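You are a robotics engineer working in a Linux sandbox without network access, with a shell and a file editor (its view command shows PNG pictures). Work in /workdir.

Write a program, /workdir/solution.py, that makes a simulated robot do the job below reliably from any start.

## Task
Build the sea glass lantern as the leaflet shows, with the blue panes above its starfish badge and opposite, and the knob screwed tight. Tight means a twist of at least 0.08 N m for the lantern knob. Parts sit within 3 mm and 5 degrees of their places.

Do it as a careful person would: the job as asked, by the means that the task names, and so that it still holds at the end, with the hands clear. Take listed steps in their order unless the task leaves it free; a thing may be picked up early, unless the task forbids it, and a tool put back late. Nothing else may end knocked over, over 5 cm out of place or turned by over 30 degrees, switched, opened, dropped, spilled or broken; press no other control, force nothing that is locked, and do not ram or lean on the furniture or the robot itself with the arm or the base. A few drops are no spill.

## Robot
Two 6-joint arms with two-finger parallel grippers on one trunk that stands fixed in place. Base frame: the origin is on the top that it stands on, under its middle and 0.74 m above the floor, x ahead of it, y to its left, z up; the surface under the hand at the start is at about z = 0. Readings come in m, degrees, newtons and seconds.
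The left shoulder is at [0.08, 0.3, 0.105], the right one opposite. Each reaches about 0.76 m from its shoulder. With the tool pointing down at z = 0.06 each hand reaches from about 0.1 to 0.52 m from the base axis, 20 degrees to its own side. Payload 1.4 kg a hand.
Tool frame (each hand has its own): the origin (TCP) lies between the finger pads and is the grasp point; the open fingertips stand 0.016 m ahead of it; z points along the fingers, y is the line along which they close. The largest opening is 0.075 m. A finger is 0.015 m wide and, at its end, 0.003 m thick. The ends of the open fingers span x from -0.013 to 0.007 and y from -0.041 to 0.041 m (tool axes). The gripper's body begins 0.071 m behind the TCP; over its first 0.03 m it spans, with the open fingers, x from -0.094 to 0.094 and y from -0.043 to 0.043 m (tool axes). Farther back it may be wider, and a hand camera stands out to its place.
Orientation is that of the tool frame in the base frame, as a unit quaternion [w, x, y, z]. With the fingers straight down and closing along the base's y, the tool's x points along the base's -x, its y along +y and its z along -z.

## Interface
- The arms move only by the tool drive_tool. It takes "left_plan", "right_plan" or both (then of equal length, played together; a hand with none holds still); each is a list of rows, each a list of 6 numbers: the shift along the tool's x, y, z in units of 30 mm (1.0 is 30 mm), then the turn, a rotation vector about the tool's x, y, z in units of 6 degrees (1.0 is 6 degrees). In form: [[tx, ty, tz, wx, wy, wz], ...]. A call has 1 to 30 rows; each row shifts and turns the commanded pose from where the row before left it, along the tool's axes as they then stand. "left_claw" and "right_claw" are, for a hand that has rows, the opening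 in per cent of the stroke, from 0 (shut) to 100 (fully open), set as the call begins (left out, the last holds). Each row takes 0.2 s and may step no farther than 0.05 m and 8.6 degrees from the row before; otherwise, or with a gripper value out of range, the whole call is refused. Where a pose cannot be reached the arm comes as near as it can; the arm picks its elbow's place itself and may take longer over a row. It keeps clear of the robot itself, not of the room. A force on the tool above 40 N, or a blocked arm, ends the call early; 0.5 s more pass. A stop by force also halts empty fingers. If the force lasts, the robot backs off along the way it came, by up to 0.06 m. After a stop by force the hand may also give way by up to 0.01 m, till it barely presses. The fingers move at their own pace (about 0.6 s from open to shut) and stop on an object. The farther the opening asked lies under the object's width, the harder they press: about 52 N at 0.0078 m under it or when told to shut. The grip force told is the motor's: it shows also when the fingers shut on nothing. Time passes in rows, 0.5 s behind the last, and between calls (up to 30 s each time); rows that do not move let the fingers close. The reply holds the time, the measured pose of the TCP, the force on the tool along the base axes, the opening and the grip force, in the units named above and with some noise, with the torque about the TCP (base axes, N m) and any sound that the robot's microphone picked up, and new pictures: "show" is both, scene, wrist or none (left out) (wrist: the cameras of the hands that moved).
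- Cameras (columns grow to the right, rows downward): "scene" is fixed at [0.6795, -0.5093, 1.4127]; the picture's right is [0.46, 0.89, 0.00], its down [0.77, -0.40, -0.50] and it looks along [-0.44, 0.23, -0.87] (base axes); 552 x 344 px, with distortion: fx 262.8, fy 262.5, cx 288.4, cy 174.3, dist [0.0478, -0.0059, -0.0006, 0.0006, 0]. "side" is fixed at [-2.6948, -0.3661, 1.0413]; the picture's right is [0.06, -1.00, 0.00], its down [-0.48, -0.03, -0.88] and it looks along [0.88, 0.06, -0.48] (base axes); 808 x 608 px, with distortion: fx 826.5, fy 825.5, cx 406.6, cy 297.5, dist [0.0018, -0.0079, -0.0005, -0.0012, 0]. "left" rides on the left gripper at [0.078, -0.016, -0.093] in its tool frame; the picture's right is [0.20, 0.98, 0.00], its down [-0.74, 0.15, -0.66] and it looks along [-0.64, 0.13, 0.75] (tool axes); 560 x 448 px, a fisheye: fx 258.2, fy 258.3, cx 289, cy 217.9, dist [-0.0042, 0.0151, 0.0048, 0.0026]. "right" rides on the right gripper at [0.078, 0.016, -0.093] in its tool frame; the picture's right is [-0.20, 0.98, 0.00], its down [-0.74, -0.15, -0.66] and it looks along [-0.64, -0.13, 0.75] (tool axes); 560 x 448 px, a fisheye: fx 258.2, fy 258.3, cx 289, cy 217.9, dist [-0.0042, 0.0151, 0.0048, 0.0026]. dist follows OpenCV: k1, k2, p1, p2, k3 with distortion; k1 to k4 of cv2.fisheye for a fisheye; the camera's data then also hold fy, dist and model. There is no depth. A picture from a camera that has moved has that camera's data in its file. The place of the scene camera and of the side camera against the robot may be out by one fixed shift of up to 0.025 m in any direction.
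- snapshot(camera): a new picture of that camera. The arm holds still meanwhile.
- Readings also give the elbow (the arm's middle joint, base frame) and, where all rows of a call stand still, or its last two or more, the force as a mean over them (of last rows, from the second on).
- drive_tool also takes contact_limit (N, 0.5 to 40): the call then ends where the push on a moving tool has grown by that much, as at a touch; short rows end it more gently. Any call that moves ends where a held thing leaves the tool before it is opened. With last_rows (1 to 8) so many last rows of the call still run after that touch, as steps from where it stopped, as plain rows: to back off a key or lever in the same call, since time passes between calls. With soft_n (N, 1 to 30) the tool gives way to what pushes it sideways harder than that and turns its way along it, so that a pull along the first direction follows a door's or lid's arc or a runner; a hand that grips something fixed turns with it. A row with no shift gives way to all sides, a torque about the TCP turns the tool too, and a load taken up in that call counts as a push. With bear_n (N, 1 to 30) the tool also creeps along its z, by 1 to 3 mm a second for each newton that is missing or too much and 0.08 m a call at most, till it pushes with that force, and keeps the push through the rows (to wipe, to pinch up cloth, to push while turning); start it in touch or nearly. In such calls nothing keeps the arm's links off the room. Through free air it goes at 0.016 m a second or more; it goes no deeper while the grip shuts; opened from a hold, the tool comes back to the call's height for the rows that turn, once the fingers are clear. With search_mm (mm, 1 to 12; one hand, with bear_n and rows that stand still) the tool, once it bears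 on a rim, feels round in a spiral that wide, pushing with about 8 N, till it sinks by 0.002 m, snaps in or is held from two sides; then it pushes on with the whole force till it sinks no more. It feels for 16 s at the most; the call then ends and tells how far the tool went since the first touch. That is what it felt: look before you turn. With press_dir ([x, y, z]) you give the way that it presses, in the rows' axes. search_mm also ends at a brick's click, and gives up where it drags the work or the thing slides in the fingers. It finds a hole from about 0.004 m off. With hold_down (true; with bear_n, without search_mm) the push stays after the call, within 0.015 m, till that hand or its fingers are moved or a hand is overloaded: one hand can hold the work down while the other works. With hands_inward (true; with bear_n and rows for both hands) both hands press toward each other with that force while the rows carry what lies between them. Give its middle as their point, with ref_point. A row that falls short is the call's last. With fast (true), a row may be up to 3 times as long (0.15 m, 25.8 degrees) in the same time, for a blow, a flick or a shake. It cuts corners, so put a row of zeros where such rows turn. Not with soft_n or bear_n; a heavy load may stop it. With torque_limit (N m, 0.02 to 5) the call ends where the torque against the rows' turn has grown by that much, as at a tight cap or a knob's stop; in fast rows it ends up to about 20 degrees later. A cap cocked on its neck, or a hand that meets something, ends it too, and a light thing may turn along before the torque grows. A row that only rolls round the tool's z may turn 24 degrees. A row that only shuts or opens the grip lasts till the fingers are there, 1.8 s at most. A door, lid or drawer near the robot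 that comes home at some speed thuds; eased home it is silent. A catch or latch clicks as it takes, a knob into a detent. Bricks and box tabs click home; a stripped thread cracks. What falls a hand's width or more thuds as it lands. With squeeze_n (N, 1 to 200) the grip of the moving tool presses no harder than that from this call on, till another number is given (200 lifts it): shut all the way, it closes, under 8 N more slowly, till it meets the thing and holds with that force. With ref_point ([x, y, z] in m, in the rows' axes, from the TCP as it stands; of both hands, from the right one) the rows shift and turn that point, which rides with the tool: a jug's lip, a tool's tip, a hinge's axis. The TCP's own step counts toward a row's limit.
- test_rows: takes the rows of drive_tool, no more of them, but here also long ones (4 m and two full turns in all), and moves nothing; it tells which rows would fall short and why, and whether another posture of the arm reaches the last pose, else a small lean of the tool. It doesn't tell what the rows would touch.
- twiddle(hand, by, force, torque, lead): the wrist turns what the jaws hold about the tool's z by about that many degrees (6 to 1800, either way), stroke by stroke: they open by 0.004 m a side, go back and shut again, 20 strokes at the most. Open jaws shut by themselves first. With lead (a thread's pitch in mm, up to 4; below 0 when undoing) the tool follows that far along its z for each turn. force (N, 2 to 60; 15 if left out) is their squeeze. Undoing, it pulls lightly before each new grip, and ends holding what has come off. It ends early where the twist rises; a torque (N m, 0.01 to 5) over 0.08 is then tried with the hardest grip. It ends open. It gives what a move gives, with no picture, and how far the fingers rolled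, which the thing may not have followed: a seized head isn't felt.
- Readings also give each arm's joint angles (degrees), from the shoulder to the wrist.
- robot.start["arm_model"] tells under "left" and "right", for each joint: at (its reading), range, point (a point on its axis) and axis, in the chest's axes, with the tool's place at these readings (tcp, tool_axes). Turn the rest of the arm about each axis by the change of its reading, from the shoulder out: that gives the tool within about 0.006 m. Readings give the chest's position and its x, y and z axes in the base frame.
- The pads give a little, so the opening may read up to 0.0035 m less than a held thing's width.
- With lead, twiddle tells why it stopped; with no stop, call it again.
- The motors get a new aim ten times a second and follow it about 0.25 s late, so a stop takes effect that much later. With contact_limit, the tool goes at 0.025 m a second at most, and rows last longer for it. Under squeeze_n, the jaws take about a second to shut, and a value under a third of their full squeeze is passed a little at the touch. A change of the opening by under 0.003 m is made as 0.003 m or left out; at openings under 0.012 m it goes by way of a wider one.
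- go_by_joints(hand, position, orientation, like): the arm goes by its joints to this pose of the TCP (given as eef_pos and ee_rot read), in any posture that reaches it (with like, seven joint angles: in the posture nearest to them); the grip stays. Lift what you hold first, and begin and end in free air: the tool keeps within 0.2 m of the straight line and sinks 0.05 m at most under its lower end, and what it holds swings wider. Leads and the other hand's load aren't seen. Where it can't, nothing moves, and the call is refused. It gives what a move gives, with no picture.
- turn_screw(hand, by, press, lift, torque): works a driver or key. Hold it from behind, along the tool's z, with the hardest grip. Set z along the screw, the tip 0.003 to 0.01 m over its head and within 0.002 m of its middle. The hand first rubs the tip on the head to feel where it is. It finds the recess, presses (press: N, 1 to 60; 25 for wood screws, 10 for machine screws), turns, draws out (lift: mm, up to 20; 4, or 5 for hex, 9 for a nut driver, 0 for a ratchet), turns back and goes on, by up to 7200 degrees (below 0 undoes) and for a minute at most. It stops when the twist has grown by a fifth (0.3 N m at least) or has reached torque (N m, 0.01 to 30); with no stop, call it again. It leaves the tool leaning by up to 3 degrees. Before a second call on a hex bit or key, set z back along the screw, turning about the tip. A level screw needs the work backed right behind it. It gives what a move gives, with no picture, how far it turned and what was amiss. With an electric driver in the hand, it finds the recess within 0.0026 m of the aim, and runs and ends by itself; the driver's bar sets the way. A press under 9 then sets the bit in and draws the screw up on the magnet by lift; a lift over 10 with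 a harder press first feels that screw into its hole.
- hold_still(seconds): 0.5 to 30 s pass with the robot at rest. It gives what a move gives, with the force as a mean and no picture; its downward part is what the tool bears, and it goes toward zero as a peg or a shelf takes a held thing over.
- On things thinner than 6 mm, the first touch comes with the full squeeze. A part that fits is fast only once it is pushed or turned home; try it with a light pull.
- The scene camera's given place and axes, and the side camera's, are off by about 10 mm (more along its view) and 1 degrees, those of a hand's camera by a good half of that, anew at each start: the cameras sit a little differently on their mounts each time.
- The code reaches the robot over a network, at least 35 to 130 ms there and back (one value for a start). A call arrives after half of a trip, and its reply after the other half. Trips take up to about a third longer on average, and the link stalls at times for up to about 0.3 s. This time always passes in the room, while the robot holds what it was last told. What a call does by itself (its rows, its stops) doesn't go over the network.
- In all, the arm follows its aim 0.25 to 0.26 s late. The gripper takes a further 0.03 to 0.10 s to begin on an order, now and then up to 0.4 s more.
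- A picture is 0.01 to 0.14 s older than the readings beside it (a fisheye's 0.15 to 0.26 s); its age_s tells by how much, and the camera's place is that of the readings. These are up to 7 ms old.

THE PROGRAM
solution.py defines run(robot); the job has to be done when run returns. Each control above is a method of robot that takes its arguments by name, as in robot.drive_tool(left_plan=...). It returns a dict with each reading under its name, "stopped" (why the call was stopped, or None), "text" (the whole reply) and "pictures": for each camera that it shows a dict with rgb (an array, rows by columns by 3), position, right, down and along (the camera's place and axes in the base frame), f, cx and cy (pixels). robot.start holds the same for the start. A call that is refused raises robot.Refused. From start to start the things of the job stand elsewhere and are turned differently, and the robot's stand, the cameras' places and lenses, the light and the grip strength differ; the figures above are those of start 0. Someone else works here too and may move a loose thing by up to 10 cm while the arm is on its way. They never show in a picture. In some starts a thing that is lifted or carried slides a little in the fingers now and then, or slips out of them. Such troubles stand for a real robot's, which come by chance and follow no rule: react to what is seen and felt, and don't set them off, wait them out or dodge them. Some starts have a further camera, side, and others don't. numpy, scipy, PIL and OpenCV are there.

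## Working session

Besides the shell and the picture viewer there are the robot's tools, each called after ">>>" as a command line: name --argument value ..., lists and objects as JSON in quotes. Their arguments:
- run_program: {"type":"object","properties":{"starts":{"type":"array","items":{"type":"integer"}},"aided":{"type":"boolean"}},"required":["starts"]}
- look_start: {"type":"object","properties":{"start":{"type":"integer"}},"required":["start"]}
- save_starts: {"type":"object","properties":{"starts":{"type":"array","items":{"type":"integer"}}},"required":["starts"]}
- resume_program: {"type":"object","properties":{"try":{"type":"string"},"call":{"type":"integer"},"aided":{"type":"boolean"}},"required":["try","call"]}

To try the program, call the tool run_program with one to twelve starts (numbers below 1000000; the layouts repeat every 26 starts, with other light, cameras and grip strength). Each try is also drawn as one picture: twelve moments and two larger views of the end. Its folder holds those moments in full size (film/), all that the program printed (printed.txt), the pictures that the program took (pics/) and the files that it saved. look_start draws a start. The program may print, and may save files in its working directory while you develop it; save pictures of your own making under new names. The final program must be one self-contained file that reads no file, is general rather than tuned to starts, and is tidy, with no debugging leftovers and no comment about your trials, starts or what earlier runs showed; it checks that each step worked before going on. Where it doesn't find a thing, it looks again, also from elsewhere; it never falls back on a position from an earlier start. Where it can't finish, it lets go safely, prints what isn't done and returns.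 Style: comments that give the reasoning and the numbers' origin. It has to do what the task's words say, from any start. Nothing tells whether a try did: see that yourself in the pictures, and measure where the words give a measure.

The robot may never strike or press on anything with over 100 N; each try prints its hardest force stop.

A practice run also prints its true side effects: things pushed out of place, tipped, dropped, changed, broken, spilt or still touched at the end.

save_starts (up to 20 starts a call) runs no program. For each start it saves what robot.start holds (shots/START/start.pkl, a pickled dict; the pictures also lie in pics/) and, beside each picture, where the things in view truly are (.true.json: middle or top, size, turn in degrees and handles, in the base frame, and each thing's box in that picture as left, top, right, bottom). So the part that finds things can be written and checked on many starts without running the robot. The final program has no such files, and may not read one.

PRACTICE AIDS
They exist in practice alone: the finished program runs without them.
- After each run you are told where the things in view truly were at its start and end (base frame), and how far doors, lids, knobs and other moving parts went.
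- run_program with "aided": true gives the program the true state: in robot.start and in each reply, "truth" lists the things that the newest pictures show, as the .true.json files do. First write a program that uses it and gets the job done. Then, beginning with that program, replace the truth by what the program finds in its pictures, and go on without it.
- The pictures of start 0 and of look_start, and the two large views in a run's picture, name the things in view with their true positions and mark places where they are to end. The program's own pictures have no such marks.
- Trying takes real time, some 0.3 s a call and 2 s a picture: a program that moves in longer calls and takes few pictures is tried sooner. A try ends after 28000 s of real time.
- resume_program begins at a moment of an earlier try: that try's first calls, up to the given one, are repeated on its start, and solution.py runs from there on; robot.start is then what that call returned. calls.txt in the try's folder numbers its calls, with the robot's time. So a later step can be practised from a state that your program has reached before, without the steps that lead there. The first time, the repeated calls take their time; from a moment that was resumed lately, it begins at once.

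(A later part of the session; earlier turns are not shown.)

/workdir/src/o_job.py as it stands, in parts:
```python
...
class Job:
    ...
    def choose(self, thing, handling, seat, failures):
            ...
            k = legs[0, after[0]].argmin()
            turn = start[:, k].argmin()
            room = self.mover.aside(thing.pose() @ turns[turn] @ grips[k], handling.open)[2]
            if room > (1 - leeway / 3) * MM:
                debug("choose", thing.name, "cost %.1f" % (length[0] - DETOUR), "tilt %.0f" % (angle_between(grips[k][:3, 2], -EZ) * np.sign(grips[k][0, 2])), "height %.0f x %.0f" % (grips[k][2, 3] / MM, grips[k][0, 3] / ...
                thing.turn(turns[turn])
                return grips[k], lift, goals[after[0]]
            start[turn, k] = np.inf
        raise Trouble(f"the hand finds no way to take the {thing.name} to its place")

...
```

>>> run_program --starts '[1,2,5,6,7,8,9,12,13,15,17,24]' --aided true

```text
start 1: the program ran to its end; ended at 1028 s after 436 calls; force stops 0; side effects: none; picture: runs/030_start1/film.png
truly, at the start (base frame, m): lantern post middle [0.587, -0.454, 0.069], turned -45.0 degrees; lantern post middle [0.626, -0.414, 0.069], turned -45.0 degrees; lantern post middle [0.666, -0.375, 0.069], turned -45.0 degrees; lantern post middle [0.706, -0.335, 0.069], turned -45.0 degrees; blue mosaic pane middle [0.255, 0.122, 0.055], turned -44.0 degrees; green mosaic pane middle [0.138, 0.001, 0.055], turned -44.0 degrees; green mosaic pane middle [0.216, 0.081, 0.055], turned -44.0 degrees; blue mosaic pane middle [0.177, 0.041, 0.055], turned -44.0 degrees; brass candle holder middle [0.213, -0.059, 0.019], turned -44.0 degrees; battery candle middle [0.265, -0.11, 0.037], turned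 -44.0 degrees; lantern top frame middle [0.322, 0.002, 0.013], turned -44.0 degrees; lantern roof middle [0.576, -0.265, 0.039], turned -45.0 degrees; lantern knob middle [0.5, -0.325, 0.024], turned -1.0 degrees; lantern base middle [0.398, -0.175, 0.019], turned -45.0 degrees; lantern post board middle [0.578, -0.327, 0.012], turned -45.0 degrees; lantern pane board middle [0.249, 0.01, 0.011], turned -44.0 degrees
truly, at the end (base frame, m): lantern post middle [0.323, -0.18, 0.075], turned 136.0 degrees; lantern post middle [0.392, -0.247, 0.075], turned 46.0 degrees; lantern post middle [0.39, -0.112, 0.075], turned 46.0 degrees; lantern post middle [0.459, -0.179, 0.075], turned 46.0 degrees; blue mosaic pane middle [0.255, 0.121, 0.055], turned -44.0 degrees; green mosaic pane middle [0.135, -0.002, 0.055], turned -44.0 degrees; green mosaic pane middle [0.216, 0.081, 0.055], turned -44.0 degrees; blue mosaic pane middle [0.221, -0.031, 0.01], turned 18.0 degrees; battery candle middle [0.391, -0.179, 0.065], turned -167.0 degrees; lantern top frame middle [0.391, -0.179, 0.132], turned 136.0 degrees; lantern roof middle [0.39, -0.179, 0.159], turned -44.0 degrees; lantern knob middle [0.39, -0.179, 0.203], turned -20.0 degrees; lantern base middle [0.391, -0.18, 0.019], turned -44.0 degrees; lantern pane board middle [0.249, 0.01, 0.011], turned -44.0 degrees; lantern leaflet middle [0.555, 0.06, 0.133], turned -45.0 degrees; lantern post board middle [0.579, -0.327, 0.012], turned -45.0 degrees

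start 2: the program ran to its end; ended at 1308 s after 509 calls; force stops 0; side effects: none; picture: runs/030_start2/film.png
truly, at the start (base frame, m): lantern post middle [0.587, -0.454, 0.069], turned -45.0 degrees; lantern post middle [0.626, -0.414, 0.069], turned -45.0 degrees; lantern post middle [0.666, -0.375, 0.069], turned -45.0 degrees; lantern post middle [0.706, -0.335, 0.069], turned -45.0 degrees; blue mosaic pane middle [0.253, 0.117, 0.055], turned -45.0 degrees; green mosaic pane middle [0.134, -0.001, 0.055], turned -45.0 degrees; green mosaic pane middle [0.214, 0.078, 0.055], turned -45.0 degrees; blue mosaic pane middle [0.174, 0.038, 0.055], turned -45.0 degrees; battery candle middle [0.229, -0.136, 0.037], turned 149.0 degrees; lantern top frame middle [0.319, -0.004, 0.013], turned -45.0 degrees; lantern roof middle [0.576, -0.265, 0.039], turned -45.0 degrees; lantern knob middle [0.449, -0.337, 0.024], turned -103.0 degrees; lantern base middle [0.398, -0.175, 0.019], turned -45.0 degrees; lantern post board middle [0.578, -0.327, 0.012], turned -45.0 degrees; lantern pane board middle [0.246, 0.006, 0.011], turned -45.0 degrees; lantern leaflet middle [0.636, -0.037, 0.133], turned -48.0 degrees
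truly, at the end (base frame, m): lantern post middle [0.33, -0.174, 0.075], turned 46.0 degrees; lantern post middle [0.174, -0.304, 0.009], turned 36.0 degrees; lantern post middle [0.398, -0.107, 0.075], turned 45.0 degrees; lantern post middle [0.467, -0.174, 0.075], turned 45.0 degrees; blue mosaic pane middle [0.253, 0.118, 0.055], turned -45.0 degrees; green mosaic pane middle [0.376, 0.099, 0.007], turned 82.0 degrees; green mosaic pane middle [0.214, 0.078, 0.055], turned -45.0 degrees; blue mosaic pane middle [0.249, -0.151, 0.01], turned -122.0 degrees; brass candle holder middle [0.399, -0.175, 0.043], turned -80.0 degrees; battery candle middle [0.399, -0.176, 0.065], turned 19.0 degrees; lantern top frame middle [0.4, -0.2, 0.065], turned -42.0 degrees; lantern roof middle [0.527, -0.289, 0.036], turned 160.0 degrees; lantern knob middle [0.449, -0.338, 0.024], turned -103.0 degrees; lantern post board middle [0.579, -0.327, 0.012], turned -45.0 degrees; lantern base middle [0.398, -0.175, 0.019], turned -45.0 degrees; lantern pane board middle [0.246, 0.006, 0.011], turned -45.0 degrees

start 5: the program ran to its end; ended at 1214 s after 510 calls; force stops 0; side effects: none; picture: runs/030_start5/film.png
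truly, at the start (base frame, m): lantern post middle [0.605, -0.469, 0.069], turned -42.0 degrees; lantern post middle [0.642, -0.427, 0.069], turned -42.0 degrees; lantern post middle [0.679, -0.386, 0.069], turned -42.0 degrees; lantern post middle [0.717, -0.344, 0.069], turned -42.0 degrees; blue mosaic pane middle [0.265, 0.113, 0.055], turned -47.0 degrees; green mosaic pane middle [0.142, -0.001, 0.055], turned -47.0 degrees; green mosaic pane middle [0.224, 0.075, 0.055], turned -47.0 degrees; blue mosaic pane middle [0.183, 0.037, 0.055], turned -47.0 degrees; brass candle holder middle [0.214, -0.065, 0.019], turned -47.0 degrees; battery candle middle [0.264, -0.119, 0.037], turned -47.0 degrees; lantern top frame middle [0.326, -0.01, 0.013], turned -47.0 degrees; lantern roof middle [0.625, -0.301, 0.039], turned 142.0 degrees; lantern knob middle [0.473, -0.346, 0.024], turned 171.0 degrees; lantern base middle [0.398, -0.175, 0.019], turned -45.0 degrees; lantern post board middle [0.589, -0.343, 0.012], turned -42.0 degrees; lantern pane board middle [0.254, 0.002, 0.011], turned -47.0 degrees
truly, at the end (base frame, m): lantern post middle [0.428, -0.259, 0.009], turned -47.0 degrees; lantern post middle [0.393, -0.242, 0.075], turned 43.0 degrees; lantern post middle [0.397, -0.107, 0.075], turned 43.0 degrees; lantern post middle [0.463, -0.177, 0.075], turned 43.0 degrees; blue mosaic pane middle [0.265, 0.114, 0.055], turned -47.0 degrees; green mosaic pane middle [0.28, -0.128, 0.023], turned -151.0 degrees; green mosaic pane middle [0.204, 0.102, 0.055], turned -47.0 degrees; blue mosaic pane middle [0.246, -0.185, 0.009], turned -145.0 degrees; brass candle holder middle [0.395, -0.175, 0.043], turned 92.0 degrees; battery candle middle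 [0.395, -0.175, 0.065], turned -111.0 degrees; lantern top frame middle [0.396, -0.174, 0.132], turned -47.0 degrees; lantern roof middle [0.395, -0.174, 0.159], turned -137.0 degrees; lantern knob middle [0.441, -0.281, 0.014], turned 139.0 degrees; lantern base middle [0.395, -0.175, 0.019], turned -47.0 degrees; lantern post board middle [0.589, -0.343, 0.012], turned -42.0 degrees; lantern pane board middle [0.254, 0.002, 0.011], turned -47.0 degrees

start 6: the program ran to its end; ended at 1333 s after 492 calls; force stops 0; side effects: lantern pane4 was dropped, not set down; lantern cup was dropped, not set down; lantern pane2 was dropped, not set down; picture: runs/030_start6/film.png
truly, at the start (base frame, m): lantern post middle [0.587, -0.454, 0.069], turned -45.0 degrees; lantern post middle [0.626, -0.414, 0.069], turned -45.0 degrees; lantern post middle [0.666, -0.375, 0.069], turned -45.0 degrees; lantern post middle [0.706, -0.335, 0.069], turned -45.0 degrees; blue mosaic pane middle [0.253, 0.117, 0.055], turned -45.0 degrees; green mosaic pane middle [0.134, -0.001, 0.055], turned -45.0 degrees; green mosaic pane middle [0.214, 0.078, 0.055], turned -45.0 degrees; blue mosaic pane middle [0.174, 0.038, 0.055], turned -45.0 degrees; brass candle holder middle [0.209, -0.063, 0.019], turned -45.0 degrees; battery candle middle [0.26, -0.115, 0.037], turned -45.0 degrees; lantern top frame middle [0.319, -0.004, 0.013], turned -45.0 degrees; lantern roof middle [0.613, -0.291, 0.039], turned 35.0 degrees; lantern knob middle [0.43, -0.337, 0.024], turned -19.0 degrees; lantern base middle [0.398, -0.175, 0.019], turned -45.0 degrees; lantern post board middle [0.578, -0.327, 0.012], turned -45.0 degrees; lantern pane board middle [0.246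, 0.006, 0.011], turned -45.0 degrees
truly, at the end (base frame, m): lantern post middle [0.239, -0.241, 0.009], turned 98.0 degrees; lantern post middle [0.398, -0.243, 0.075], turned 45.0 degrees; lantern post middle [0.398, -0.107, 0.075], turned 45.0 degrees; lantern post middle [0.681, -0.212, 0.009], turned 67.0 degrees; blue mosaic pane middle [0.253, 0.117, 0.055], turned -45.0 degrees; green mosaic pane middle [0.504, -0.113, 0.009], turned -126.0 degrees; green mosaic pane middle [0.214, 0.078, 0.055], turned -45.0 degrees; blue mosaic pane middle [0.208, -0.081, 0.01], turned -72.0 degrees; brass candle holder middle [0.397, -0.175, 0.043], turned -96.0 degrees; battery candle middle [0.398, -0.176, 0.065], turned -77.0 degrees; lantern top frame middle [0.398, -0.174, 0.132], turned 135.0 degrees; lantern roof middle [0.397, -0.174, 0.159], turned 45.0 degrees; lantern knob middle [0.397, -0.174, 0.203], turned -97.0 degrees; lantern base middle [0.398, -0.175, 0.019], turned -45.0 degrees; lantern pane board middle [0.246, 0.006, 0.011], turned -45.0 degrees; lantern leaflet middle [0.6, 0.004, 0.133], turned -41.0 degrees

start 7: the program ran to its end; ended at 265 s after 94 calls; force stops 0; side effects: none; picture: runs/030_start7/film.png
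truly, at the start (base frame, m): lantern post middle [0.594, -0.456, 0.069], turned -43.0 degrees; lantern post middle [0.632, -0.415, 0.069], turned -43.0 degrees; lantern post middle [0.67, -0.374, 0.069], turned -43.0 degrees; lantern post middle [0.708, -0.333, 0.069], turned -43.0 degrees; blue mosaic pane middle [0.253, 0.117, 0.055], turned -45.0 degrees; green mosaic pane middle [0.134, -0.001, 0.055], turned -45.0 degrees; green mosaic pane middle [0.214, 0.078, 0.055], turned -45.0 degrees; blue mosaic pane middle [0.174, 0.038, 0.055], turned -45.0 degrees; brass candle holder middle [0.209, -0.063, 0.019], turned -45.0 degrees; battery candle middle [0.26, -0.115, 0.037], turned -45.0 degrees; lantern top frame middle [0.337, -0.005, 0.013], turned -143.0 degrees; lantern roof middle [0.576, -0.268, 0.039], turned -43.0 degrees; lantern knob middle [0.481, -0.398, 0.024], turned -79.0 degrees; lantern base middle [0.398, -0.175, 0.019], turned -45.0 degrees; lantern post board middle [0.58, -0.329, 0.012], turned -43.0 degrees; lantern pane board middle [0.246, 0.006, 0.011], turned -45.0 degrees
truly, at the end (base frame, m): lantern post middle [0.594, -0.456, 0.069], turned -43.0 degrees; lantern post middle [0.632, -0.415, 0.069], turned -43.0 degrees; lantern post middle [0.67, -0.374, 0.069], turned -43.0 degrees; lantern post middle [0.708, -0.333, 0.069], turned -43.0 degrees; blue mosaic pane middle [0.253, 0.117, 0.055], turned -45.0 degrees; green mosaic pane middle [0.134, -0.001, 0.055], turned -45.0 degrees; green mosaic pane middle [0.214, 0.078, 0.055], turned -45.0 degrees; blue mosaic pane middle [0.174, 0.038, 0.055], turned -45.0 degrees; brass candle holder middle [0.339, -0.058, 0.029], turned 23.0 degrees; battery candle middle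 [0.26, -0.115, 0.037], turned -45.0 degrees; lantern top frame middle [0.338, -0.005, 0.013], turned -143.0 degrees; lantern roof middle [0.576, -0.268, 0.039], turned -43.0 degrees; lantern knob middle [0.481, -0.398, 0.024], turned -79.0 degrees; lantern base middle [0.398, -0.173, 0.019], turned -45.0 degrees; lantern pane board middle [0.246, 0.006, 0.011], turned -45.0 degrees; lantern post board middle [0.58, -0.329, 0.012], turned -43.0 degrees

start 8: the program ran to its end; ended at 387 s after 105 calls; force stops 0; side effects: none; picture: runs/030_start8/film.png
truly, at the start (base frame, m): lantern post middle [0.603, -0.468, 0.069], turned -43.0 degrees; lantern post middle [0.641, -0.427, 0.069], turned -43.0 degrees; lantern post middle [0.679, -0.386, 0.069], turned -43.0 degrees; lantern post middle [0.717, -0.345, 0.069], turned -43.0 degrees; blue mosaic pane middle [0.253, 0.117, 0.055], turned -45.0 degrees; green mosaic pane middle [0.134, -0.001, 0.055], turned -45.0 degrees; green mosaic pane middle [0.214, 0.078, 0.055], turned -45.0 degrees; blue mosaic pane middle [0.174, 0.038, 0.055], turned -45.0 degrees; brass candle holder middle [0.189, -0.084, 0.019], turned 118.0 degrees; battery candle middle [0.291, -0.105, 0.037], turned 138.0 degrees; lantern top frame middle [0.319, -0.004, 0.013], turned -45.0 degrees; lantern roof middle [0.585, -0.28, 0.039], turned -43.0 degrees; lantern knob middle [0.506, -0.386, 0.024], turned 124.0 degrees; lantern base middle [0.398, -0.175, 0.019], turned -45.0 degrees; lantern post board middle [0.59, -0.342, 0.012], turned -43.0 degrees; lantern pane board middle [0.246, 0.006, 0.011], turned -45.0 degrees
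truly, at the end (base frame, m): lantern post middle [0.603, -0.468, 0.069], turned -43.0 degrees; lantern post middle [0.641, -0.427, 0.069], turned -43.0 degrees; lantern post middle [0.679, -0.386, 0.069], turned -43.0 degrees; lantern post middle [0.717, -0.345, 0.069], turned -43.0 degrees; blue mosaic pane middle [0.253, 0.117, 0.055], turned -45.0 degrees; green mosaic pane middle [0.132, -0.001, 0.055], turned -45.0 degrees; green mosaic pane middle [0.214, 0.078, 0.055], turned -45.0 degrees; blue mosaic pane middle [0.174, 0.038, 0.055], turned -45.0 degrees; brass candle holder middle [0.397, -0.174, 0.043], turned 154.0 degrees; battery candle middle [0.186, -0.027, 0.027], turned 169.0 degrees; lantern top frame middle [0.319, -0.003, 0.013], turned -45.0 degrees; lantern roof middle [0.585, -0.28, 0.039], turned -43.0 degrees; lantern knob middle [0.506, -0.386, 0.024], turned 124.0 degrees; lantern pane board middle [0.246, 0.006, 0.011], turned -45.0 degrees; lantern base middle [0.398, -0.175, 0.019], turned -45.0 degrees; lantern leaflet middle [0.594, -0.003, 0.133], turned -44.0 degrees

start 9: the program ran to its end; ended at 1738 s after 775 calls; force stops 0; side effects: lantern pane4 was dropped, not set down; lantern roof was dropped, not set down; lantern pane2 was dropped, not set down; picture: runs/030_start9/film.png
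truly, at the start (base frame, m): lantern post middle [0.581, -0.444, 0.069], turned -46.0 degrees; lantern post middle [0.621, -0.406, 0.069], turned -46.0 degrees; lantern post middle [0.661, -0.367, 0.069], turned -46.0 degrees; lantern post middle [0.702, -0.328, 0.069], turned -46.0 degrees; blue mosaic pane middle [0.257, 0.115, 0.055], turned -44.0 degrees; green mosaic pane middle [0.141, -0.007, 0.055], turned -44.0 degrees; green mosaic pane middle [0.219, 0.074, 0.055], turned -44.0 degrees; blue mosaic pane middle [0.18, 0.034, 0.055], turned -44.0 degrees; brass candle holder middle [0.217, -0.066, 0.019], turned -44.0 degrees; battery candle middle [0.272, -0.099, 0.037], turned -123.0 degrees; lantern top frame middle [0.326, -0.005, 0.013], turned -44.0 degrees; lantern roof middle [0.574, -0.255, 0.039], turned -46.0 degrees; lantern knob middle [0.502, -0.357, 0.024], turned 81.0 degrees; lantern base middle [0.398, -0.175, 0.019], turned -45.0 degrees; lantern post board middle [0.575, -0.317, 0.012], turned -46.0 degrees; nautilus plaque middle [0.37, -0.203, -0.147], turned -45.0 degrees
truly, at the end (base frame, m): lantern post middle [0.33, -0.174, 0.075], turned -135.0 degrees; lantern post middle [0.398, -0.243, 0.075], turned 45.0 degrees; lantern post middle [0.398, -0.106, 0.075], turned 45.0 degrees; lantern post middle [0.767, -0.298, 0.009], turned -117.0 degrees; blue mosaic pane middle [0.257, 0.115, 0.055], turned -44.0 degrees; green mosaic pane middle [0.424, -0.201, 0.069], turned 177.0 degrees; green mosaic pane middle [0.219, 0.074, 0.055], turned -44.0 degrees; blue mosaic pane middle [0.225, -0.197, 0.007], turned 95.0 degrees; brass candle holder middle [0.397, -0.174, 0.043], turned 12.0 degrees; battery candle middle [0.398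, -0.173, 0.065], turned 168.0 degrees; lantern top frame middle [0.398, -0.174, 0.132], turned 135.0 degrees; lantern roof middle [0.398, -0.174, 0.159], turned 135.0 degrees; lantern knob middle [0.398, -0.174, 0.203], turned 147.0 degrees; lantern base middle [0.398, -0.175, 0.019], turned -45.0 degrees; lantern pane board middle [0.253, 0.003, 0.011], turned -44.0 degrees; lantern post board middle [0.575, -0.317, 0.012], turned -46.0 degrees

start 12: the program ran to its end; ended at 1831 s after 751 calls; force stops 0; side effects: none; picture: runs/030_start12/film.png
truly, at the start (base frame, m): lantern post middle [0.587, -0.454, 0.069], turned -45.0 degrees; lantern post middle [0.626, -0.414, 0.069], turned -45.0 degrees; lantern post middle [0.666, -0.375, 0.069], turned -45.0 degrees; lantern post middle [0.706, -0.335, 0.069], turned -45.0 degrees; blue mosaic pane middle [0.253, 0.117, 0.055], turned -45.0 degrees; green mosaic pane middle [0.134, -0.001, 0.055], turned -45.0 degrees; green mosaic pane middle [0.214, 0.078, 0.055], turned -45.0 degrees; blue mosaic pane middle [0.174, 0.038, 0.055], turned -45.0 degrees; brass candle holder middle [0.209, -0.063, 0.019], turned -45.0 degrees; battery candle middle [0.254, -0.135, 0.037], turned 96.0 degrees; lantern top frame middle [0.319, -0.004, 0.013], turned -45.0 degrees; lantern roof middle [0.554, -0.261, 0.039], turned 59.0 degrees; lantern knob middle [0.488, -0.4, 0.024], turned -131.0 degrees; lantern base middle [0.398, -0.175, 0.019], turned -45.0 degrees; lantern post board middle [0.578, -0.327, 0.012], turned -45.0 degrees; lantern pane board middle [0.246, 0.006, 0.011], turned -45.0 degrees
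truly, at the end (base frame, m): lantern post middle [0.491, -0.441, 0.012], turned -124.0 degrees; lantern post middle [0.399, -0.244, 0.076], turned 45.0 degrees; lantern post middle [0.338, -0.112, 0.009], turned 87.0 degrees; lantern post middle [0.467, -0.176, 0.075], turned 45.0 degrees; blue mosaic pane middle [0.254, 0.119, 0.055], turned -45.0 degrees; green mosaic pane middle [0.2, 0.009, 0.027], turned -49.0 degrees; green mosaic pane middle [0.217, 0.082, 0.055], turned -45.0 degrees; blue mosaic pane middle [0.214, 0.003, 0.02], turned -45.0 degrees; brass candle holder middle [0.398, -0.174, 0.043], turned -50.0 degrees; battery candle middle [0.397, -0.173, 0.065], turned 62.0 degrees; lantern top frame middle [0.391, -0.16, 0.061], turned 45.0 degrees; lantern roof middle [0.304, -0.367, 0.031], turned -28.0 degrees; lantern knob middle [0.304, -0.367, 0.074], turned 152.0 degrees; lantern pane board middle [0.247, 0.007, 0.011], turned -45.0 degrees; lantern leaflet middle [0.647, -0.042, 0.133], turned -44.0 degrees; lantern base middle [0.398, -0.175, 0.019], turned -45.0 degrees

start 13: the program ran to its end; ended at 1443 s after 667 calls; force stops 0; side effects: lantern crown is still touched; picture: runs/030_start13/film.png
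truly, at the start (base frame, m): lantern post middle [0.593, -0.456, 0.069], turned -41.0 degrees; lantern post middle [0.63, -0.413, 0.069], turned -41.0 degrees; lantern post middle [0.667, -0.371, 0.069], turned -41.0 degrees; lantern post middle [0.704, -0.329, 0.069], turned -41.0 degrees; blue mosaic pane middle [0.253, 0.117, 0.055], turned -45.0 degrees; green mosaic pane middle [0.134, -0.001, 0.055], turned -45.0 degrees; green mosaic pane middle [0.214, 0.078, 0.055], turned -45.0 degrees; blue mosaic pane middle [0.174, 0.038, 0.055], turned -45.0 degrees; brass candle holder middle [0.226, -0.051, 0.019], turned -130.0 degrees; battery candle middle [0.177, -0.093, 0.037], turned 47.0 degrees; lantern top frame middle [0.319, -0.004, 0.013], turned -45.0 degrees; lantern roof middle [0.57, -0.268, 0.039], turned -41.0 degrees; lantern knob middle [0.443, -0.367, 0.024], turned -88.0 degrees; lantern base middle [0.398, -0.175, 0.019], turned -45.0 degrees; lantern post board middle [0.576, -0.329, 0.012], turned -41.0 degrees; lantern pane board middle [0.246, 0.006, 0.011], turned -45.0 degrees
truly, at the end (base frame, m): lantern post middle [0.332, -0.175, 0.076], turned -135.0 degrees; lantern post middle [0.398, -0.243, 0.075], turned 45.0 degrees; lantern post middle [0.398, -0.107, 0.075], turned 45.0 degrees; lantern post middle [0.466, -0.175, 0.075], turned 45.0 degrees; blue mosaic pane middle [0.254, 0.118, 0.055], turned -45.0 degrees; green mosaic pane middle [0.302, -0.156, 0.044], turned 148.0 degrees; green mosaic pane middle [0.214, 0.078, 0.055], turned -45.0 degrees; blue mosaic pane middle [0.227, -0.193, 0.007], turned -137.0 degrees; brass candle holder middle [0.398, -0.176, 0.043], turned 174.0 degrees; battery candle middle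 [0.398, -0.176, 0.065], turned 155.0 degrees; lantern top frame middle [0.304, -0.195, 0.215], turned -17.0 degrees; lantern roof middle [0.57, -0.268, 0.039], turned -41.0 degrees; lantern knob middle [0.443, -0.367, 0.024], turned -88.0 degrees; lantern base middle [0.398, -0.175, 0.019], turned -45.0 degrees; lantern pane board middle [0.246, 0.006, 0.011], turned -45.0 degrees; lantern leaflet middle [0.587, 0.017, 0.133], turned -46.0 degrees

start 15: the program crashed; ended at 824 s after 348 calls; force stops 0; side effects: lantern crown is still touched; picture: runs/030_start15/film.png
truly, at the start (base frame, m): lantern post middle [0.587, -0.454, 0.069], turned -45.0 degrees; lantern post middle [0.626, -0.414, 0.069], turned -45.0 degrees; lantern post middle [0.666, -0.375, 0.069], turned -45.0 degrees; lantern post middle [0.706, -0.335, 0.069], turned -45.0 degrees; blue mosaic pane middle [0.253, 0.117, 0.055], turned -45.0 degrees; green mosaic pane middle [0.134, -0.001, 0.055], turned -45.0 degrees; green mosaic pane middle [0.214, 0.078, 0.055], turned -45.0 degrees; blue mosaic pane middle [0.174, 0.038, 0.055], turned -45.0 degrees; brass candle holder middle [0.209, -0.063, 0.019], turned -45.0 degrees; battery candle middle [0.26, -0.095, 0.037], turned -50.0 degrees; lantern top frame middle [0.319, -0.004, 0.013], turned -45.0 degrees; lantern roof middle [0.576, -0.265, 0.039], turned -45.0 degrees; lantern knob middle [0.474, -0.325, 0.024], turned -123.0 degrees; lantern base middle [0.398, -0.175, 0.019], turned -45.0 degrees; lantern post board middle [0.578, -0.327, 0.012], turned -45.0 degrees; lantern pane board middle [0.246, 0.006, 0.011], turned -45.0 degrees
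truly, at the end (base frame, m): lantern post middle [0.33, -0.175, 0.075], turned 45.0 degrees; lantern post middle [0.398, -0.243, 0.075], turned 45.0 degrees; lantern post middle [0.486, -0.214, 0.009], turned -39.0 degrees; lantern post middle [0.466, -0.175, 0.075], turned 45.0 degrees; blue mosaic pane middle [0.253, 0.117, 0.055], turned -45.0 degrees; green mosaic pane middle [0.411, -0.095, 0.034], turned -104.0 degrees; green mosaic pane middle [0.214, 0.078, 0.055], turned -45.0 degrees; blue mosaic pane middle [0.19, -0.443, 0.002], turned 11.0 degrees; brass candle holder middle [0.398, -0.175, 0.043], turned 3.0 degrees; battery candle middle [0.398, -0.176, 0.065], turned -11.0 degrees; lantern top frame middle [0.292, -0.15, 0.15], turned -40.0 degrees; lantern roof middle [0.576, -0.265, 0.039], turned -45.0 degrees; lantern knob middle [0.474, -0.325, 0.024], turned -123.0 degrees; lantern base middle [0.398, -0.175, 0.019], turned -45.0 degrees; lantern pane board middle [0.246, 0.006, 0.011], turned -45.0 degrees; lantern leaflet middle [0.612, 0.004, 0.133], turned -45.0 degrees
Traceback (most recent call last):
  File "solution.py", line 2706, in run
    job.fit(thing, handling, seat)
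    ~~~~~~~^^^^^^^^^^^^^^^^^^^^^^^
  File "solution.py", line 2363, in fit
    self.recover(thing, handling, seat, count % 2 == 0)
    ~~~~~~~~~~~~^^^^^^^^^^^^^^^^^^^^^^^^^^^^^^^^^^^^^^^
  File "solution.py", line 2333, in recover
    self.park(thing, handling)
    ~~~~~~~~~^^^^^^^^^^^^^^^^^
  File "solution.py", line 2305, in park
    rests = self.rests(thing, handling)
  File "solution.py", line 2260, in rests
    return rests + [Seat(None, shift(*spot) @ T) for spot in self.free_spots(thing) for T in poses]
                                                             ~~~~~~~~~~~~~~~^^^^^^^
  File "solution.py", line 2234, in free_spots
    room = np.minimum(room, np.linalg.norm(spots[:, None, :2] - points, axis=2).min(1))
                            ~~~~~~~~~~~~~~~~~~~~~~~~~~~~~~~~~~~~~~~~~~~~~~~~~~~~~~~^^^
ValueError: zero-size array to reduction operation minimum which has no identity

During handling of the above exception, another exception occurred:

Traceback (most recent call last):
  File "solution.py", line 2712, in run
    job.park(thing, handling)
    ~~~~~~~~^^^^^^^^^^^^^^^^^
  File "solution.py", line 2305, in park
    rests = self.rests(thing, handling)
  File "solution.py", line 2260, in rests
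    return rests + [Seat(None, shift(*spot) @ T) for spot in self.free_spots(thing) for T in poses]
                                                             ~~~~~~~~~~~~~~~^^^^^^^
  File "solution.py", line 2234, in free_spots
    room = np.minimum(room, np.linalg.norm(spots[:, None, :2] - points, axis=2).min(1))
                            ~~~~~~~~~~~~~~~~~~~~~~~~~~~~~~~~~~~~~~~~~~~~~~~~~~~~~~~^^^
ValueError: zero-size array to reduction operation minimum which has no identity

start 17: the program ran to its end; ended at 1497 s after 613 calls; force stops 0; side effects: none; picture: runs/030_start17/film.png
truly, at the start (base frame, m): lantern post middle [0.587, -0.454, 0.069], turned -45.0 degrees; lantern post middle [0.626, -0.414, 0.069], turned -45.0 degrees; lantern post middle [0.666, -0.375, 0.069], turned -45.0 degrees; lantern post middle [0.706, -0.335, 0.069], turned -45.0 degrees; blue mosaic pane middle [0.253, 0.117, 0.055], turned -45.0 degrees; green mosaic pane middle [0.134, -0.001, 0.055], turned -45.0 degrees; green mosaic pane middle [0.214, 0.078, 0.055], turned -45.0 degrees; blue mosaic pane middle [0.174, 0.038, 0.055], turned -45.0 degrees; brass candle holder middle [0.209, -0.063, 0.019], turned -45.0 degrees; battery candle middle [0.26, -0.115, 0.037], turned -45.0 degrees; lantern top frame middle [0.337, -0.013, 0.013], turned -49.0 degrees; lantern roof middle [0.6, -0.283, 0.039], turned -41.0 degrees; lantern knob middle [0.445, -0.319, 0.024], turned -20.0 degrees; lantern base middle [0.398, -0.175, 0.019], turned -45.0 degrees; lantern post board middle [0.578, -0.327, 0.012], turned -45.0 degrees; lantern pane board middle [0.246, 0.006, 0.011], turned -45.0 degrees
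truly, at the end (base frame, m): lantern post middle [0.494, -0.197, 0.009], turned 135.0 degrees; lantern post middle [0.398, -0.243, 0.075], turned 45.0 degrees; lantern post middle [0.398, -0.107, 0.075], turned 45.0 degrees; lantern post middle [0.707, -0.293, 0.017], turned 133.0 degrees; blue mosaic pane middle [0.253, 0.117, 0.055], turned -45.0 degrees; green mosaic pane middle [0.184, -0.041, 0.02], turned -86.0 degrees; green mosaic pane middle [0.214, 0.078, 0.055], turned -45.0 degrees; blue mosaic pane middle [0.274, -0.084, 0.012], turned -87.0 degrees; brass candle holder middle [0.397, -0.175, 0.044], turned -22.0 degrees; battery candle middle [0.398, -0.175, 0.066], turned -52.0 degrees; lantern top frame middle [0.398, -0.174, 0.132], turned -45.0 degrees; lantern roof middle [0.398, -0.174, 0.159], turned -45.0 degrees; lantern knob middle [0.398, -0.174, 0.203], turned 34.0 degrees; lantern base middle [0.398, -0.175, 0.019], turned -45.0 degrees; lantern pane board middle [0.246, 0.006, 0.011], turned -45.0 degrees; lantern leaflet middle [0.543, 0.055, 0.133], turned -42.0 degrees

start 24: the program ran to its end; ended at 1245 s after 525 calls; force stops 0; side effects: none; picture: runs/030_start24/film.png
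truly, at the start (base frame, m): lantern post middle [0.593, -0.46, 0.069], turned -44.0 degrees; lantern post middle [0.632, -0.42, 0.069], turned -44.0 degrees; lantern post middle [0.671, -0.38, 0.069], turned -44.0 degrees; lantern post middle [0.71, -0.339, 0.069], turned -44.0 degrees; blue mosaic pane middle [0.254, 0.114, 0.055], turned -46.0 degrees; green mosaic pane middle [0.133, -0.003, 0.055], turned -46.0 degrees; green mosaic pane middle [0.214, 0.075, 0.055], turned -46.0 degrees; blue mosaic pane middle [0.173, 0.036, 0.055], turned -46.0 degrees; brass candle holder middle [0.206, -0.066, 0.019], turned -46.0 degrees; battery candle middle [0.235, -0.143, 0.037], turned -92.0 degrees; lantern top frame middle [0.317, -0.008, 0.013], turned -46.0 degrees; lantern roof middle [0.609, -0.292, 0.039], turned 129.0 degrees; lantern knob middle [0.464, -0.359, 0.024], turned 164.0 degrees; lantern base middle [0.398, -0.175, 0.019], turned -45.0 degrees; lantern post board middle [0.582, -0.333, 0.012], turned -44.0 degrees; nautilus plaque middle [0.37, -0.203, -0.147], turned -45.0 degrees
truly, at the end (base frame, m): lantern post middle [0.33, -0.175, 0.075], turned -45.0 degrees; lantern post middle [0.674, -0.274, 0.017], turned 47.0 degrees; lantern post middle [0.398, -0.107, 0.075], turned 45.0 degrees; lantern post middle [0.466, -0.175, 0.075], turned 45.0 degrees; blue mosaic pane middle [0.254, 0.114, 0.055], turned -46.0 degrees; green mosaic pane middle [0.377, 0.017, 0.01], turned 51.0 degrees; green mosaic pane middle [0.214, 0.075, 0.055], turned -46.0 degrees; blue mosaic pane middle [0.229, -0.062, 0.01], turned -74.0 degrees; brass candle holder middle [0.399, -0.174, 0.043], turned -70.0 degrees; battery candle middle [0.399, -0.174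, 0.065], turned 150.0 degrees; lantern top frame middle [0.399, -0.175, 0.132], turned -45.0 degrees; lantern roof middle [0.398, -0.175, 0.159], turned 135.0 degrees; lantern knob middle [0.398, -0.175, 0.203], turned 60.0 degrees; lantern base middle [0.398, -0.175, 0.019], turned -45.0 degrees; lantern pane board middle [0.245, 0.003, 0.011], turned -46.0 degrees; lantern leaflet middle [0.601, 0.013, 0.133], turned -42.0 degrees
```

```bash
cd /workdir; for s in 1 2 5 6 7 8 9 12 13 15 17 24; do echo "== $s"; grep -h "^DROP\|^RESULT FAILED\|^RESULT ok.*True\|^TROUBLE\|^refind" runs/030_start$s/log.txt | grep -v "slipped out" | awk '/^DROP/{d=1} d{print} /^RESULT/{d=0}' | sed -e 's/the hand finds no way to take/NOWAY/; s/ to its place//; s/TROUBLE/T/; s/refind/rf/; s/RESULT/R/; s/ call [0-9]*//; s/ row / /' | cut -c1-78 | uniq | awk '/pane/ && /^T/{next} {printf "%s%s", (/^DROP/?"\n ":" | "), $0}' | cut -c1-520; echo; done
```

```text
== 1

 DROP candle holder 2 of 11 at [0.218, -0.058, 0.08] | rf candle holder moved 48.9 tilt 2 at [0.214, -0.062, 0.02] | T the candle holder is not where it was | rf candle holder moved 31.1 tilt 1 at [0.245, -0.056, 0.021] | R ok candle holder True
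 DROP post 5 of 13 at [0.54, -0.356, 0.052] | rf post moved 123.3 tilt 90 at [0.598, -0.381, 0.024] | T NOWAY the post | rf post moved 8.9 tilt 81 at [0.605, -0.375, 0.027] | rf post moved 2.9 tilt 86 at [0.275, -0.297, 0.012] | R ok post True
 DROP post 13 of 18 at [0.332, -0.258, 0.095] | rf post moved 86.9 tilt 89 at [0.252, -0.226, 0.011] | rf post moved 0.9 tilt 89 at [0.318, -0.369, 0.01] | R ok post True
 DROP blue pane 26 of 30 at [0.357, -0.139, 0.167] | rf blue pane moved 217.2 tilt 91 at [0.223, -0.034, 0.009] | rf green pane moved 2.6 tilt 10 at [0.138, -0.003, 0.054]
 DROP top frame 2 of 35 at [0.343, 0.011, 0.054] | rf top frame moved 11.0 tilt 5 at [0.34, 0.005, 0.019] | R ok top frame True
 DROP knob 4 of 11 at [0.485, -0.297, 0.125] | rf knob moved 73.9 tilt 1 at [0.481, -0.295, 0.025] | R ok knob True

== 2

 DROP candle holder 1 of 9 at [0.223, -0.065, 0.045] | rf candle holder moved 57.9 tilt 1 at [0.221, -0.068, 0.021] | R ok candle holder True
 DROP post 3 of 13 at [0.577, -0.394, 0.044] | rf post moved 20.8 tilt 89 at [0.515, -0.355, 0.016] | rf post moved 0.5 tilt 89 at [0.276, -0.31, 0.009] | T the post is not where it was | rf post moved 98.4 tilt 89 at [0.178, -0.308, 0.01] | T NOWAY the post | rf post moved 0.1 tilt 91 at [0.178, -0.308, 0.01] | T NOWAY the post | rf post moved 0.1 tilt 91 at [0.178, -0.308, 0.01] | T NOWAY the post | R FAILED post True post: NOWAY the post 
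 DROP post 14 of 15 at [0.334, -0.187, 0.077] | rf post moved 56.0 tilt 0 at [0.338, -0.183, 0.076] | R ok post True
 DROP blue pane 13 of 31 at [0.249, -0.154, 0.224] | rf blue pane moved 20.0 tilt 91 at [0.259, -0.156, 0.012]
 DROP green pane 13 of 18 at [0.355, -0.143, 0.202] | rf green pane moved 269.3 tilt 80 at [0.397, 0.082, 0.002]
 DROP roof 10 of 12 at [0.432, -0.238, 0.158] | rf base moved 0.2 tilt 0 at [0.407, -0.185, 0.069] | T the roof is not to be seen | rf base moved 3.7 tilt 1 at [0.409, -0.187, 0.07] | T the roof is not to be seen | rf base moved 0.0 tilt 0 at [0.407, -0.185, 0.069] | T the roof is not to be seen | rf base moved 7.3 tilt 2 at [0.403, -0.181, 0.074] | T the roof is not to be seen | R FAILED roof True roof: the roof is not to be seen 

== 5

 DROP candle 8 of 19 at [0.305, -0.126, 0.101] | rf candle moved 27.9 tilt 5 at [0.311, -0.121, 0.042] | R ok candle True
 DROP post 12 of 13 at [0.423, -0.259, 0.056] | rf post moved 56.0 tilt 0 at [0.405, -0.244, 0.076] | R ok post True
 DROP post 8 of 18 at [0.416, -0.318, 0.125] | rf post moved 126.3 tilt 90 at [0.457, -0.25, 0.01] | T NOWAY the post | rf post moved 0.9 tilt 91 at [0.449, -0.26, 0.01] | T NOWAY the post | rf post moved 0.1 tilt 91 at [0.449, -0.26, 0.01] | T NOWAY the post | rf post moved 0.2 tilt 91 at [0.449, -0.261, 0.01] | T NOWAY the post | R FAILED post True post: NOWAY the post 
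 DROP blue pane 28 of 29 at [0.418, -0.125, 0.159] | rf blue pane moved 176.7 tilt 96 at [0.263, -0.186, 0.005]
 DROP green pane 16 of 18 at [0.397, -0.179, 0.188] | rf green pane moved 161.5 tilt 75 at [0.295, -0.124, 0.01]
 DROP top frame 7 of 10 at [0.366, -0.078, 0.183] | rf top frame moved 206.2 tilt 1 at [0.335, 0.022, 0.014] | R ok top frame True
 DROP knob 11 of 14 at [0.433, -0.212, 0.266] | rf knob moved 117.7 tilt 71 at [0.452, -0.28, 0.013] | T NOWAY the knob | rf knob moved 3.9 tilt 47 at [0.454, -0.279, 0.014] | T NOWAY the knob | rf knob moved 11.5 tilt 50 at [0.458, -0.27, 0.012] | T NOWAY the knob | rf knob moved 2.9 tilt 7 at [0.453, -0.276, 0.015] | T NOWAY the knob | R FAILED knob True knob: NOWAY the knob 

== 6

 DROP candle holder 10 of 19 at [0.334, -0.064, 0.14] | rf candle holder moved 41.9 tilt 166 at [0.329, -0.065, 0.022] | T the candle holder is not where it was | rf candle holder moved 0.2 tilt 180 at [0.331, -0.065, 0.029] | T the candle holder is not where it was | rf candle holder moved 10.3 tilt 180 at [0.331, -0.065, 0.029] | rf candle holder moved 39.2 tilt 2 at [0.271, -0.273, 0.012] | R ok candle holder True
 DROP post 8 of 16 at [0.659, -0.322, 0.105] | rf post moved 94.6 tilt 89 at [0.686, -0.238, 0.007] | T NOWAY the post | rf post moved 3.3 tilt 89 at [0.682, -0.237, 0.008] | T NOWAY the post | rf post moved 0.4 tilt 91 at [0.684, -0.238, 0.008] | T NOWAY the post | rf post moved 2.1 tilt 90 at [0.682, -0.238, 0.009] | T NOWAY the post | R FAILED post True post: NOWAY the post 
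 DROP post 15 of 18 at [0.322, -0.237, 0.074] | rf post moved 100.7 tilt 89 at [0.243, -0.25, 0.008] | T NOWAY the post | rf post moved 0.2 tilt 90 at [0.242, -0.249, 0.009] | T NOWAY the post | rf post moved 0.2 tilt 90 at [0.242, -0.249, 0.009] | T NOWAY the post | rf post moved 0.2 tilt 90 at [0.241, -0.249, 0.009] | T NOWAY the post | R FAILED post True post: NOWAY the post 
 DROP blue pane 8 of 30 at [0.256, -0.053, 0.149] | rf blue pane moved 60.5 tilt 84 at [0.205, -0.092, 0.01]
 DROP green pane 15 of 17 at [0.394, -0.197, 0.186] | rf green pane moved 125.2 tilt 94 at [0.503, -0.129, 0.007]
 DROP roof 1 of 13 at [0.588, -0.316, 0.043] | rf roof moved 52.1 tilt 2 at [0.575, -0.317, 0.04] | R ok roof True
 DROP knob 6 of 13 at [0.385, -0.355, 0.197] | rf knob moved 98.4 tilt 81 at [0.423, -0.216, 0.042] | T NOWAY the knob | rf knob moved 5.2 tilt 84 at [0.417, -0.217, 0.041] | T NOWAY the knob | rf knob moved 337.8 tilt 91 at [0.372, -0.551, 0.015] | R ok knob True

== 7

 DROP candle holder 10 of 18 at [0.337, -0.062, 0.152] | rf candle holder moved 84.6 tilt 0 at [0.392, -0.183, 0.043] | T the fingers did not close on the candle holder | rf candle holder moved 15.4 tilt 10 at [0.391, -0.189, 0.052] | T the fingers did not close on the candle holder | rf candle holder moved 8.3 tilt 10 at [0.388, -0.18, 0.053] | T the fingers did not close on the candle holder | rf candle holder moved 12.4 tilt 11 at [0.386, -0.168, 0.057] | T the fingers did not close on the candle holder | R FAIL

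== 8

 DROP candle holder 7 of 11 at [0.3, -0.144, 0.128] | rf candle holder moved 78.2 tilt 62 at [0.295, -0.146, 0.026] | R ok candle holder True

== 9

 DROP candle 1 of 7 at [0.277, -0.102, 0.051] | rf candle moved 59.1 tilt 1 at [0.274, -0.106, 0.039] | R ok candle True
 DROP post 5 of 15 at [0.629, -0.289, 0.069] | T the post is not to be seen | R FAILED post True post: the post is not to be seen 
 DROP post 5 of 17 at [0.463, -0.362, 0.104] | rf post moved 64.5 tilt 88 at [0.354, -0.375, 0.015] | rf post moved 4.4 tilt 89 at [0.261, -0.326, 0.009] | R ok post True
 DROP blue pane 23 of 29 at [0.341, -0.123, 0.175] | rf blue pane moved 178.5 tilt 95 at [0.223, -0.201, -0.001]
 DROP green pane 17 of 18 at [0.416, -0.204, 0.174] | rf green pane moved 24.7 tilt 85 at [0.431, -0.198, 0.03]
 DROP roof 6 of 13 at [0.47, -0.341, 0.168] | rf roof moved 75.4 tilt 12 at [0.458, -0.325, 0.042] | R ok roof True
 DROP knob 11 of 12 at [0.419, -0.209, 0.215] | rf knob moved 258.3 tilt 92 at [0.546, -0.393, 0.032] | T the knob is not where it was | rf knob moved 10.8 tilt 179 at [0.556, -0.386, 0.023] | rf knob moved 7.9 tilt 3 at [0.326, -0.385, 0.013] | T the knob does not go in | rf base moved 0.8 tilt 0 at [0.401, -0.179, 0.095] | T the knob does not go in | rf base moved 0.2 tilt 0 at [0.401, -0.179, 0.095] | rf knob moved 9.3 tilt 92 at [0.324, -0.389, 0.016] | R ok knob True

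== 12

 DROP candle 6 of 24 at [0.29, -0.137, 0.062] | rf candle moved 10.7 tilt 82 at [0.271, -0.161, 0.023] | T NOWAY the candle | rf candle moved 16.8 tilt 97 at [0.262, -0.175, 0.021] | rf candle moved 16.2 tilt 89 at [0.343, -0.401, 0.021] | rf candle moved 18.4 tilt 90 at [0.345, -0.373, 0.02] | rf candle moved 2.4 tilt 88 at [0.329, -0.395, 0.02] | R ok candle True
 DROP post 12 of 19 at [0.454, -0.124, 0.189] | rf post moved 65.4 tilt 88 at [0.329, -0.116, 0.009] | T NOWAY the post | rf post moved 2.7 tilt 89 at [0.329, -0.117, 0.008] | T NOWAY the post | rf post moved 7.4 tilt 90 at [0.328, -0.116, 0.017] | T NOWAY the post | rf post moved 4.6 tilt 90 at [0.329, -0.117, 0.005] | T NOWAY the post | R FAILED post True post: NOWAY the post 
 DROP post 1 of 17 at [0.552, -0.439, 0.048] | rf post moved 76.1 tilt 92 at [0.486, -0.454, 0.012] | T NOWAY the post | rf post moved 0.6 tilt 91 at [0.485, -0.453, 0.012] | T NOWAY the post | rf post moved 0.4 tilt 90 at [0.485, -0.453, 0.012] | T NOWAY the post | rf post moved 0.4 tilt 90 at [0.485, -0.453, 0.012] | T NOWAY the post | R FAILED post True post: NOWAY the post 
 DROP blue pane 2 of 35 at [0.179, 0.037, 0.044] | rf blue pane moved 10.5 tilt 88 at [0.171, 0.024, 0.018]
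 DROP green pane 5 of 16 at [0.168, 0.005, 0.129] | rf green pane moved 249.3 tilt 0 at [0.421, -0.215, 0.079]
 DROP top frame 19 of 28 at [0.344, -0.158, 0.201] | rf top frame moved 91.3 tilt 8 at [0.28, -0.146, 0.036] | T it does not sit in its place | rf base moved 0.1 tilt 0 at [0.388, -0.181, 0.069] | T the top frame is not to be seen | rf base moved 0.0 tilt 0 at [0.388, -0.181, 0.069] | T the top frame is not to be seen | rf base moved 0.1 tilt 0 at [0.388, -0.181, 0.069] | T the top frame is not to be seen | R FAILED top frame True top frame: the top frame is not to be seen 
 DROP knob 4 of 10 at [0.389, -0.396, 0.099] | rf base moved 0.0 tilt 0 at [0.388, -0.182, 0.07] | rf knob moved 85.9 tilt 93 at [0.333, -0.464, 0.016] | rf knob moved 0.3 tilt 92 at [0.243, -0.073, 0.023] | T it does not sit in its place | T the base is not to be seen | R FAILED knob True knob: the base is not to be seen 

== 13

 DROP candle holder 9 of 11 at [0.375, -0.148, 0.066] | rf candle holder moved 24.4 tilt 0 at [0.414, -0.191, 0.043] | R ok candle holder True
 DROP post 11 of 12 at [0.427, -0.277, 0.054] | rf post moved 23.4 tilt 95 at [0.419, -0.26, 0.04] | rf post moved 0.6 tilt 89 at [0.258, -0.295, 0.009] | rf post moved 12.8 tilt 90 at [0.311, -0.272, 0.013] | rf post moved 0.8 tilt 88 at [0.26, -0.295, 0.01] | R ok post True
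 DROP post 3 of 18 at [0.543, -0.424, 0.084] | rf post moved 21.8 tilt 90 at [0.487, -0.356, 0.017] | rf post moved 2.5 tilt 90 at [0.261, -0.295, 0.008] | R ok post True
 DROP blue pane 18 of 30 at [0.283, -0.152, 0.211] | rf blue pane moved 97.8 tilt 91 at [0.254, -0.199, 0.004]
 DROP green pane 9 of 18 at [0.318, -0.082, 0.149] | rf green pane moved 59.1 tilt 24 at [0.315, -0.172, 0.044] | T the top frame does not go in | rf top frame moved 0.2 tilt 0 at [0.291, -0.371, 0.005] | T the top frame does not go in | T no place to lay the top frame down | R FAILED top frame False top frame: no place to lay the top frame down 

== 15

 DROP candle 7 of 15 at [0.318, -0.13, 0.099] | rf candle moved 54.0 tilt 3 at [0.318, -0.115, 0.035] | R ok candle True
 DROP post 8 of 19 at [0.567, -0.199, 0.156] | rf post moved 71.5 tilt 87 at [0.498, -0.222, 0.007] | T NOWAY the post | rf post moved 0.3 tilt 90 at [0.491, -0.224, 0.009] | T NOWAY the post | rf post moved 0.2 tilt 90 at [0.491, -0.224, 0.009] | T NOWAY the post | rf post moved 0.6 tilt 89 at [0.491, -0.224, 0.009] | T NOWAY the post | R FAILED post True post: NOWAY the post 
 DROP post 10 of 18 at [0.356, -0.303, 0.122] | rf post moved 62.8 tilt 1 at [0.357, -0.303, 0.064] | R ok post True
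 DROP blue pane 23 of 36 at [0.4, -0.148, 0.229] | rf base moved 3.3 tilt 2 at [0.406, -0.182, 0.068] | rf blue pane moved 328.3 tilt 91 at [0.192, -0.447, 0.0]
 DROP green pane 12 of 14 at [0.429, -0.189, 0.166] | rf base moved 0.1 tilt 0 at [0.405, -0.184, 0.069] | rf green pane moved 116.0 tilt 89 at [0.42, -0.104, 0.03] | T no free way
 DROP top frame 3 of 20 at [0.316, -0.014, 0.085] | rf base moved 0.6 tilt 0 at [0.405, -0.184, 0.069] | rf top frame moved 26.9 tilt 5 at [0.317, -0.014, 0.014] | rf base moved 0.1 tilt 0 at [0.406, -0.184, 0.069] | rf top frame moved 9.8 tilt 6 at [0.319, -0.014, 0.016] | T the base is not where it was | rf base moved 0.1 tilt 0 at [0.406, -0.183, 0.069] | T the base is not where it was | rf base moved 1.6 tilt 1 at [0.405, -0.182, 0.067] | R FAILED top frame True zero-size array to reduction operation minimum wh

== 17

 DROP candle 1 of 7 at [0.241, -0.103, 0.05] | rf candle moved 59.0 tilt 1 at [0.237, -0.107, 0.039] | R ok candle True
 DROP post 3 of 16 at [0.699, -0.335, 0.122] | rf post moved 27.5 tilt 92 at [0.687, -0.284, 0.015] | T NOWAY the post | T the post is not to be seen | R FAILED post True post: the post is not to be seen 
 DROP post 7 of 18 at [0.393, -0.311, 0.111] | T the post is not to be seen | R FAILED post True post: the post is not to be seen 
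 DROP blue pane 8 of 26 at [0.238, -0.043, 0.184] | rf blue pane moved 31.5 tilt 91 at [0.267, -0.05, 0.013]
 DROP green pane 5 of 18 at [0.212, -0.025, 0.089] | rf green pane moved 101.6 tilt 94 at [0.161, -0.034, 0.012]
 DROP roof 9 of 13 at [0.421, -0.266, 0.162] | rf roof moved 122.7 tilt 13 at [0.481, -0.271, 0.041] | R ok roof True
 DROP knob 13 of 14 at [0.396, -0.19, 0.214] | rf knob moved 125.3 tilt 153 at [0.495, -0.206, 0.022] | T NOWAY the knob | rf knob moved 1.7 tilt 152 at [0.495, -0.207, 0.024] | T the knob is not where it was | rf knob moved 10.8 tilt 124 at [0.497, -0.206, 0.023] | rf knob moved 2.4 tilt 145 at [0.339, -0.387, 0.017] | rf knob moved 1.2 tilt 92 at [0.331, -0.379, 0.016] | R ok knob True

== 24

 DROP candle holder 3 of 9 at [0.237, -0.065, 0.08] | rf candle holder moved 92.0 tilt 1 at [0.238, -0.067, 0.022] | R ok candle holder True
 DROP post 4 of 13 at [0.572, -0.353, 0.048] | T the post is not to be seen | rf post moved 162.7 tilt 97 at [0.677, -0.249, 0.017] | T NOWAY the post | R FAILED post True post: NOWAY the post 
 DROP post 5 of 15 at [0.525, -0.308, 0.093] | rf post moved 48.3 tilt 88 at [0.463, -0.289, 0.018] | rf post moved 1.9 tilt 88 at [0.276, -0.295, 0.009] | R ok post True
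 DROP blue pane 4 of 30 at [0.21, 0.002, 0.079] | rf blue pane moved 31.4 tilt 85 at [0.256, -0.026, 0.012]
 DROP green pane 12 of 18 at [0.341, -0.109, 0.19] | rf green pane moved 194.5 tilt 91 at [0.387, 0.04, 0.01]
 DROP top frame 8 of 11 at [0.369, -0.08, 0.175] | rf top frame moved 151.3 tilt 13 at [0.412, -0.014, 0.017] | R ok top frame True
 DROP knob 3 of 14 at [0.503, -0.3, 0.098] | rf knob moved 98.3 tilt 179 at [0.539, -0.336, 0.025] | rf knob moved 11.8 tilt 92 at [0.337, -0.349, 0.014] | R ok knob True
```

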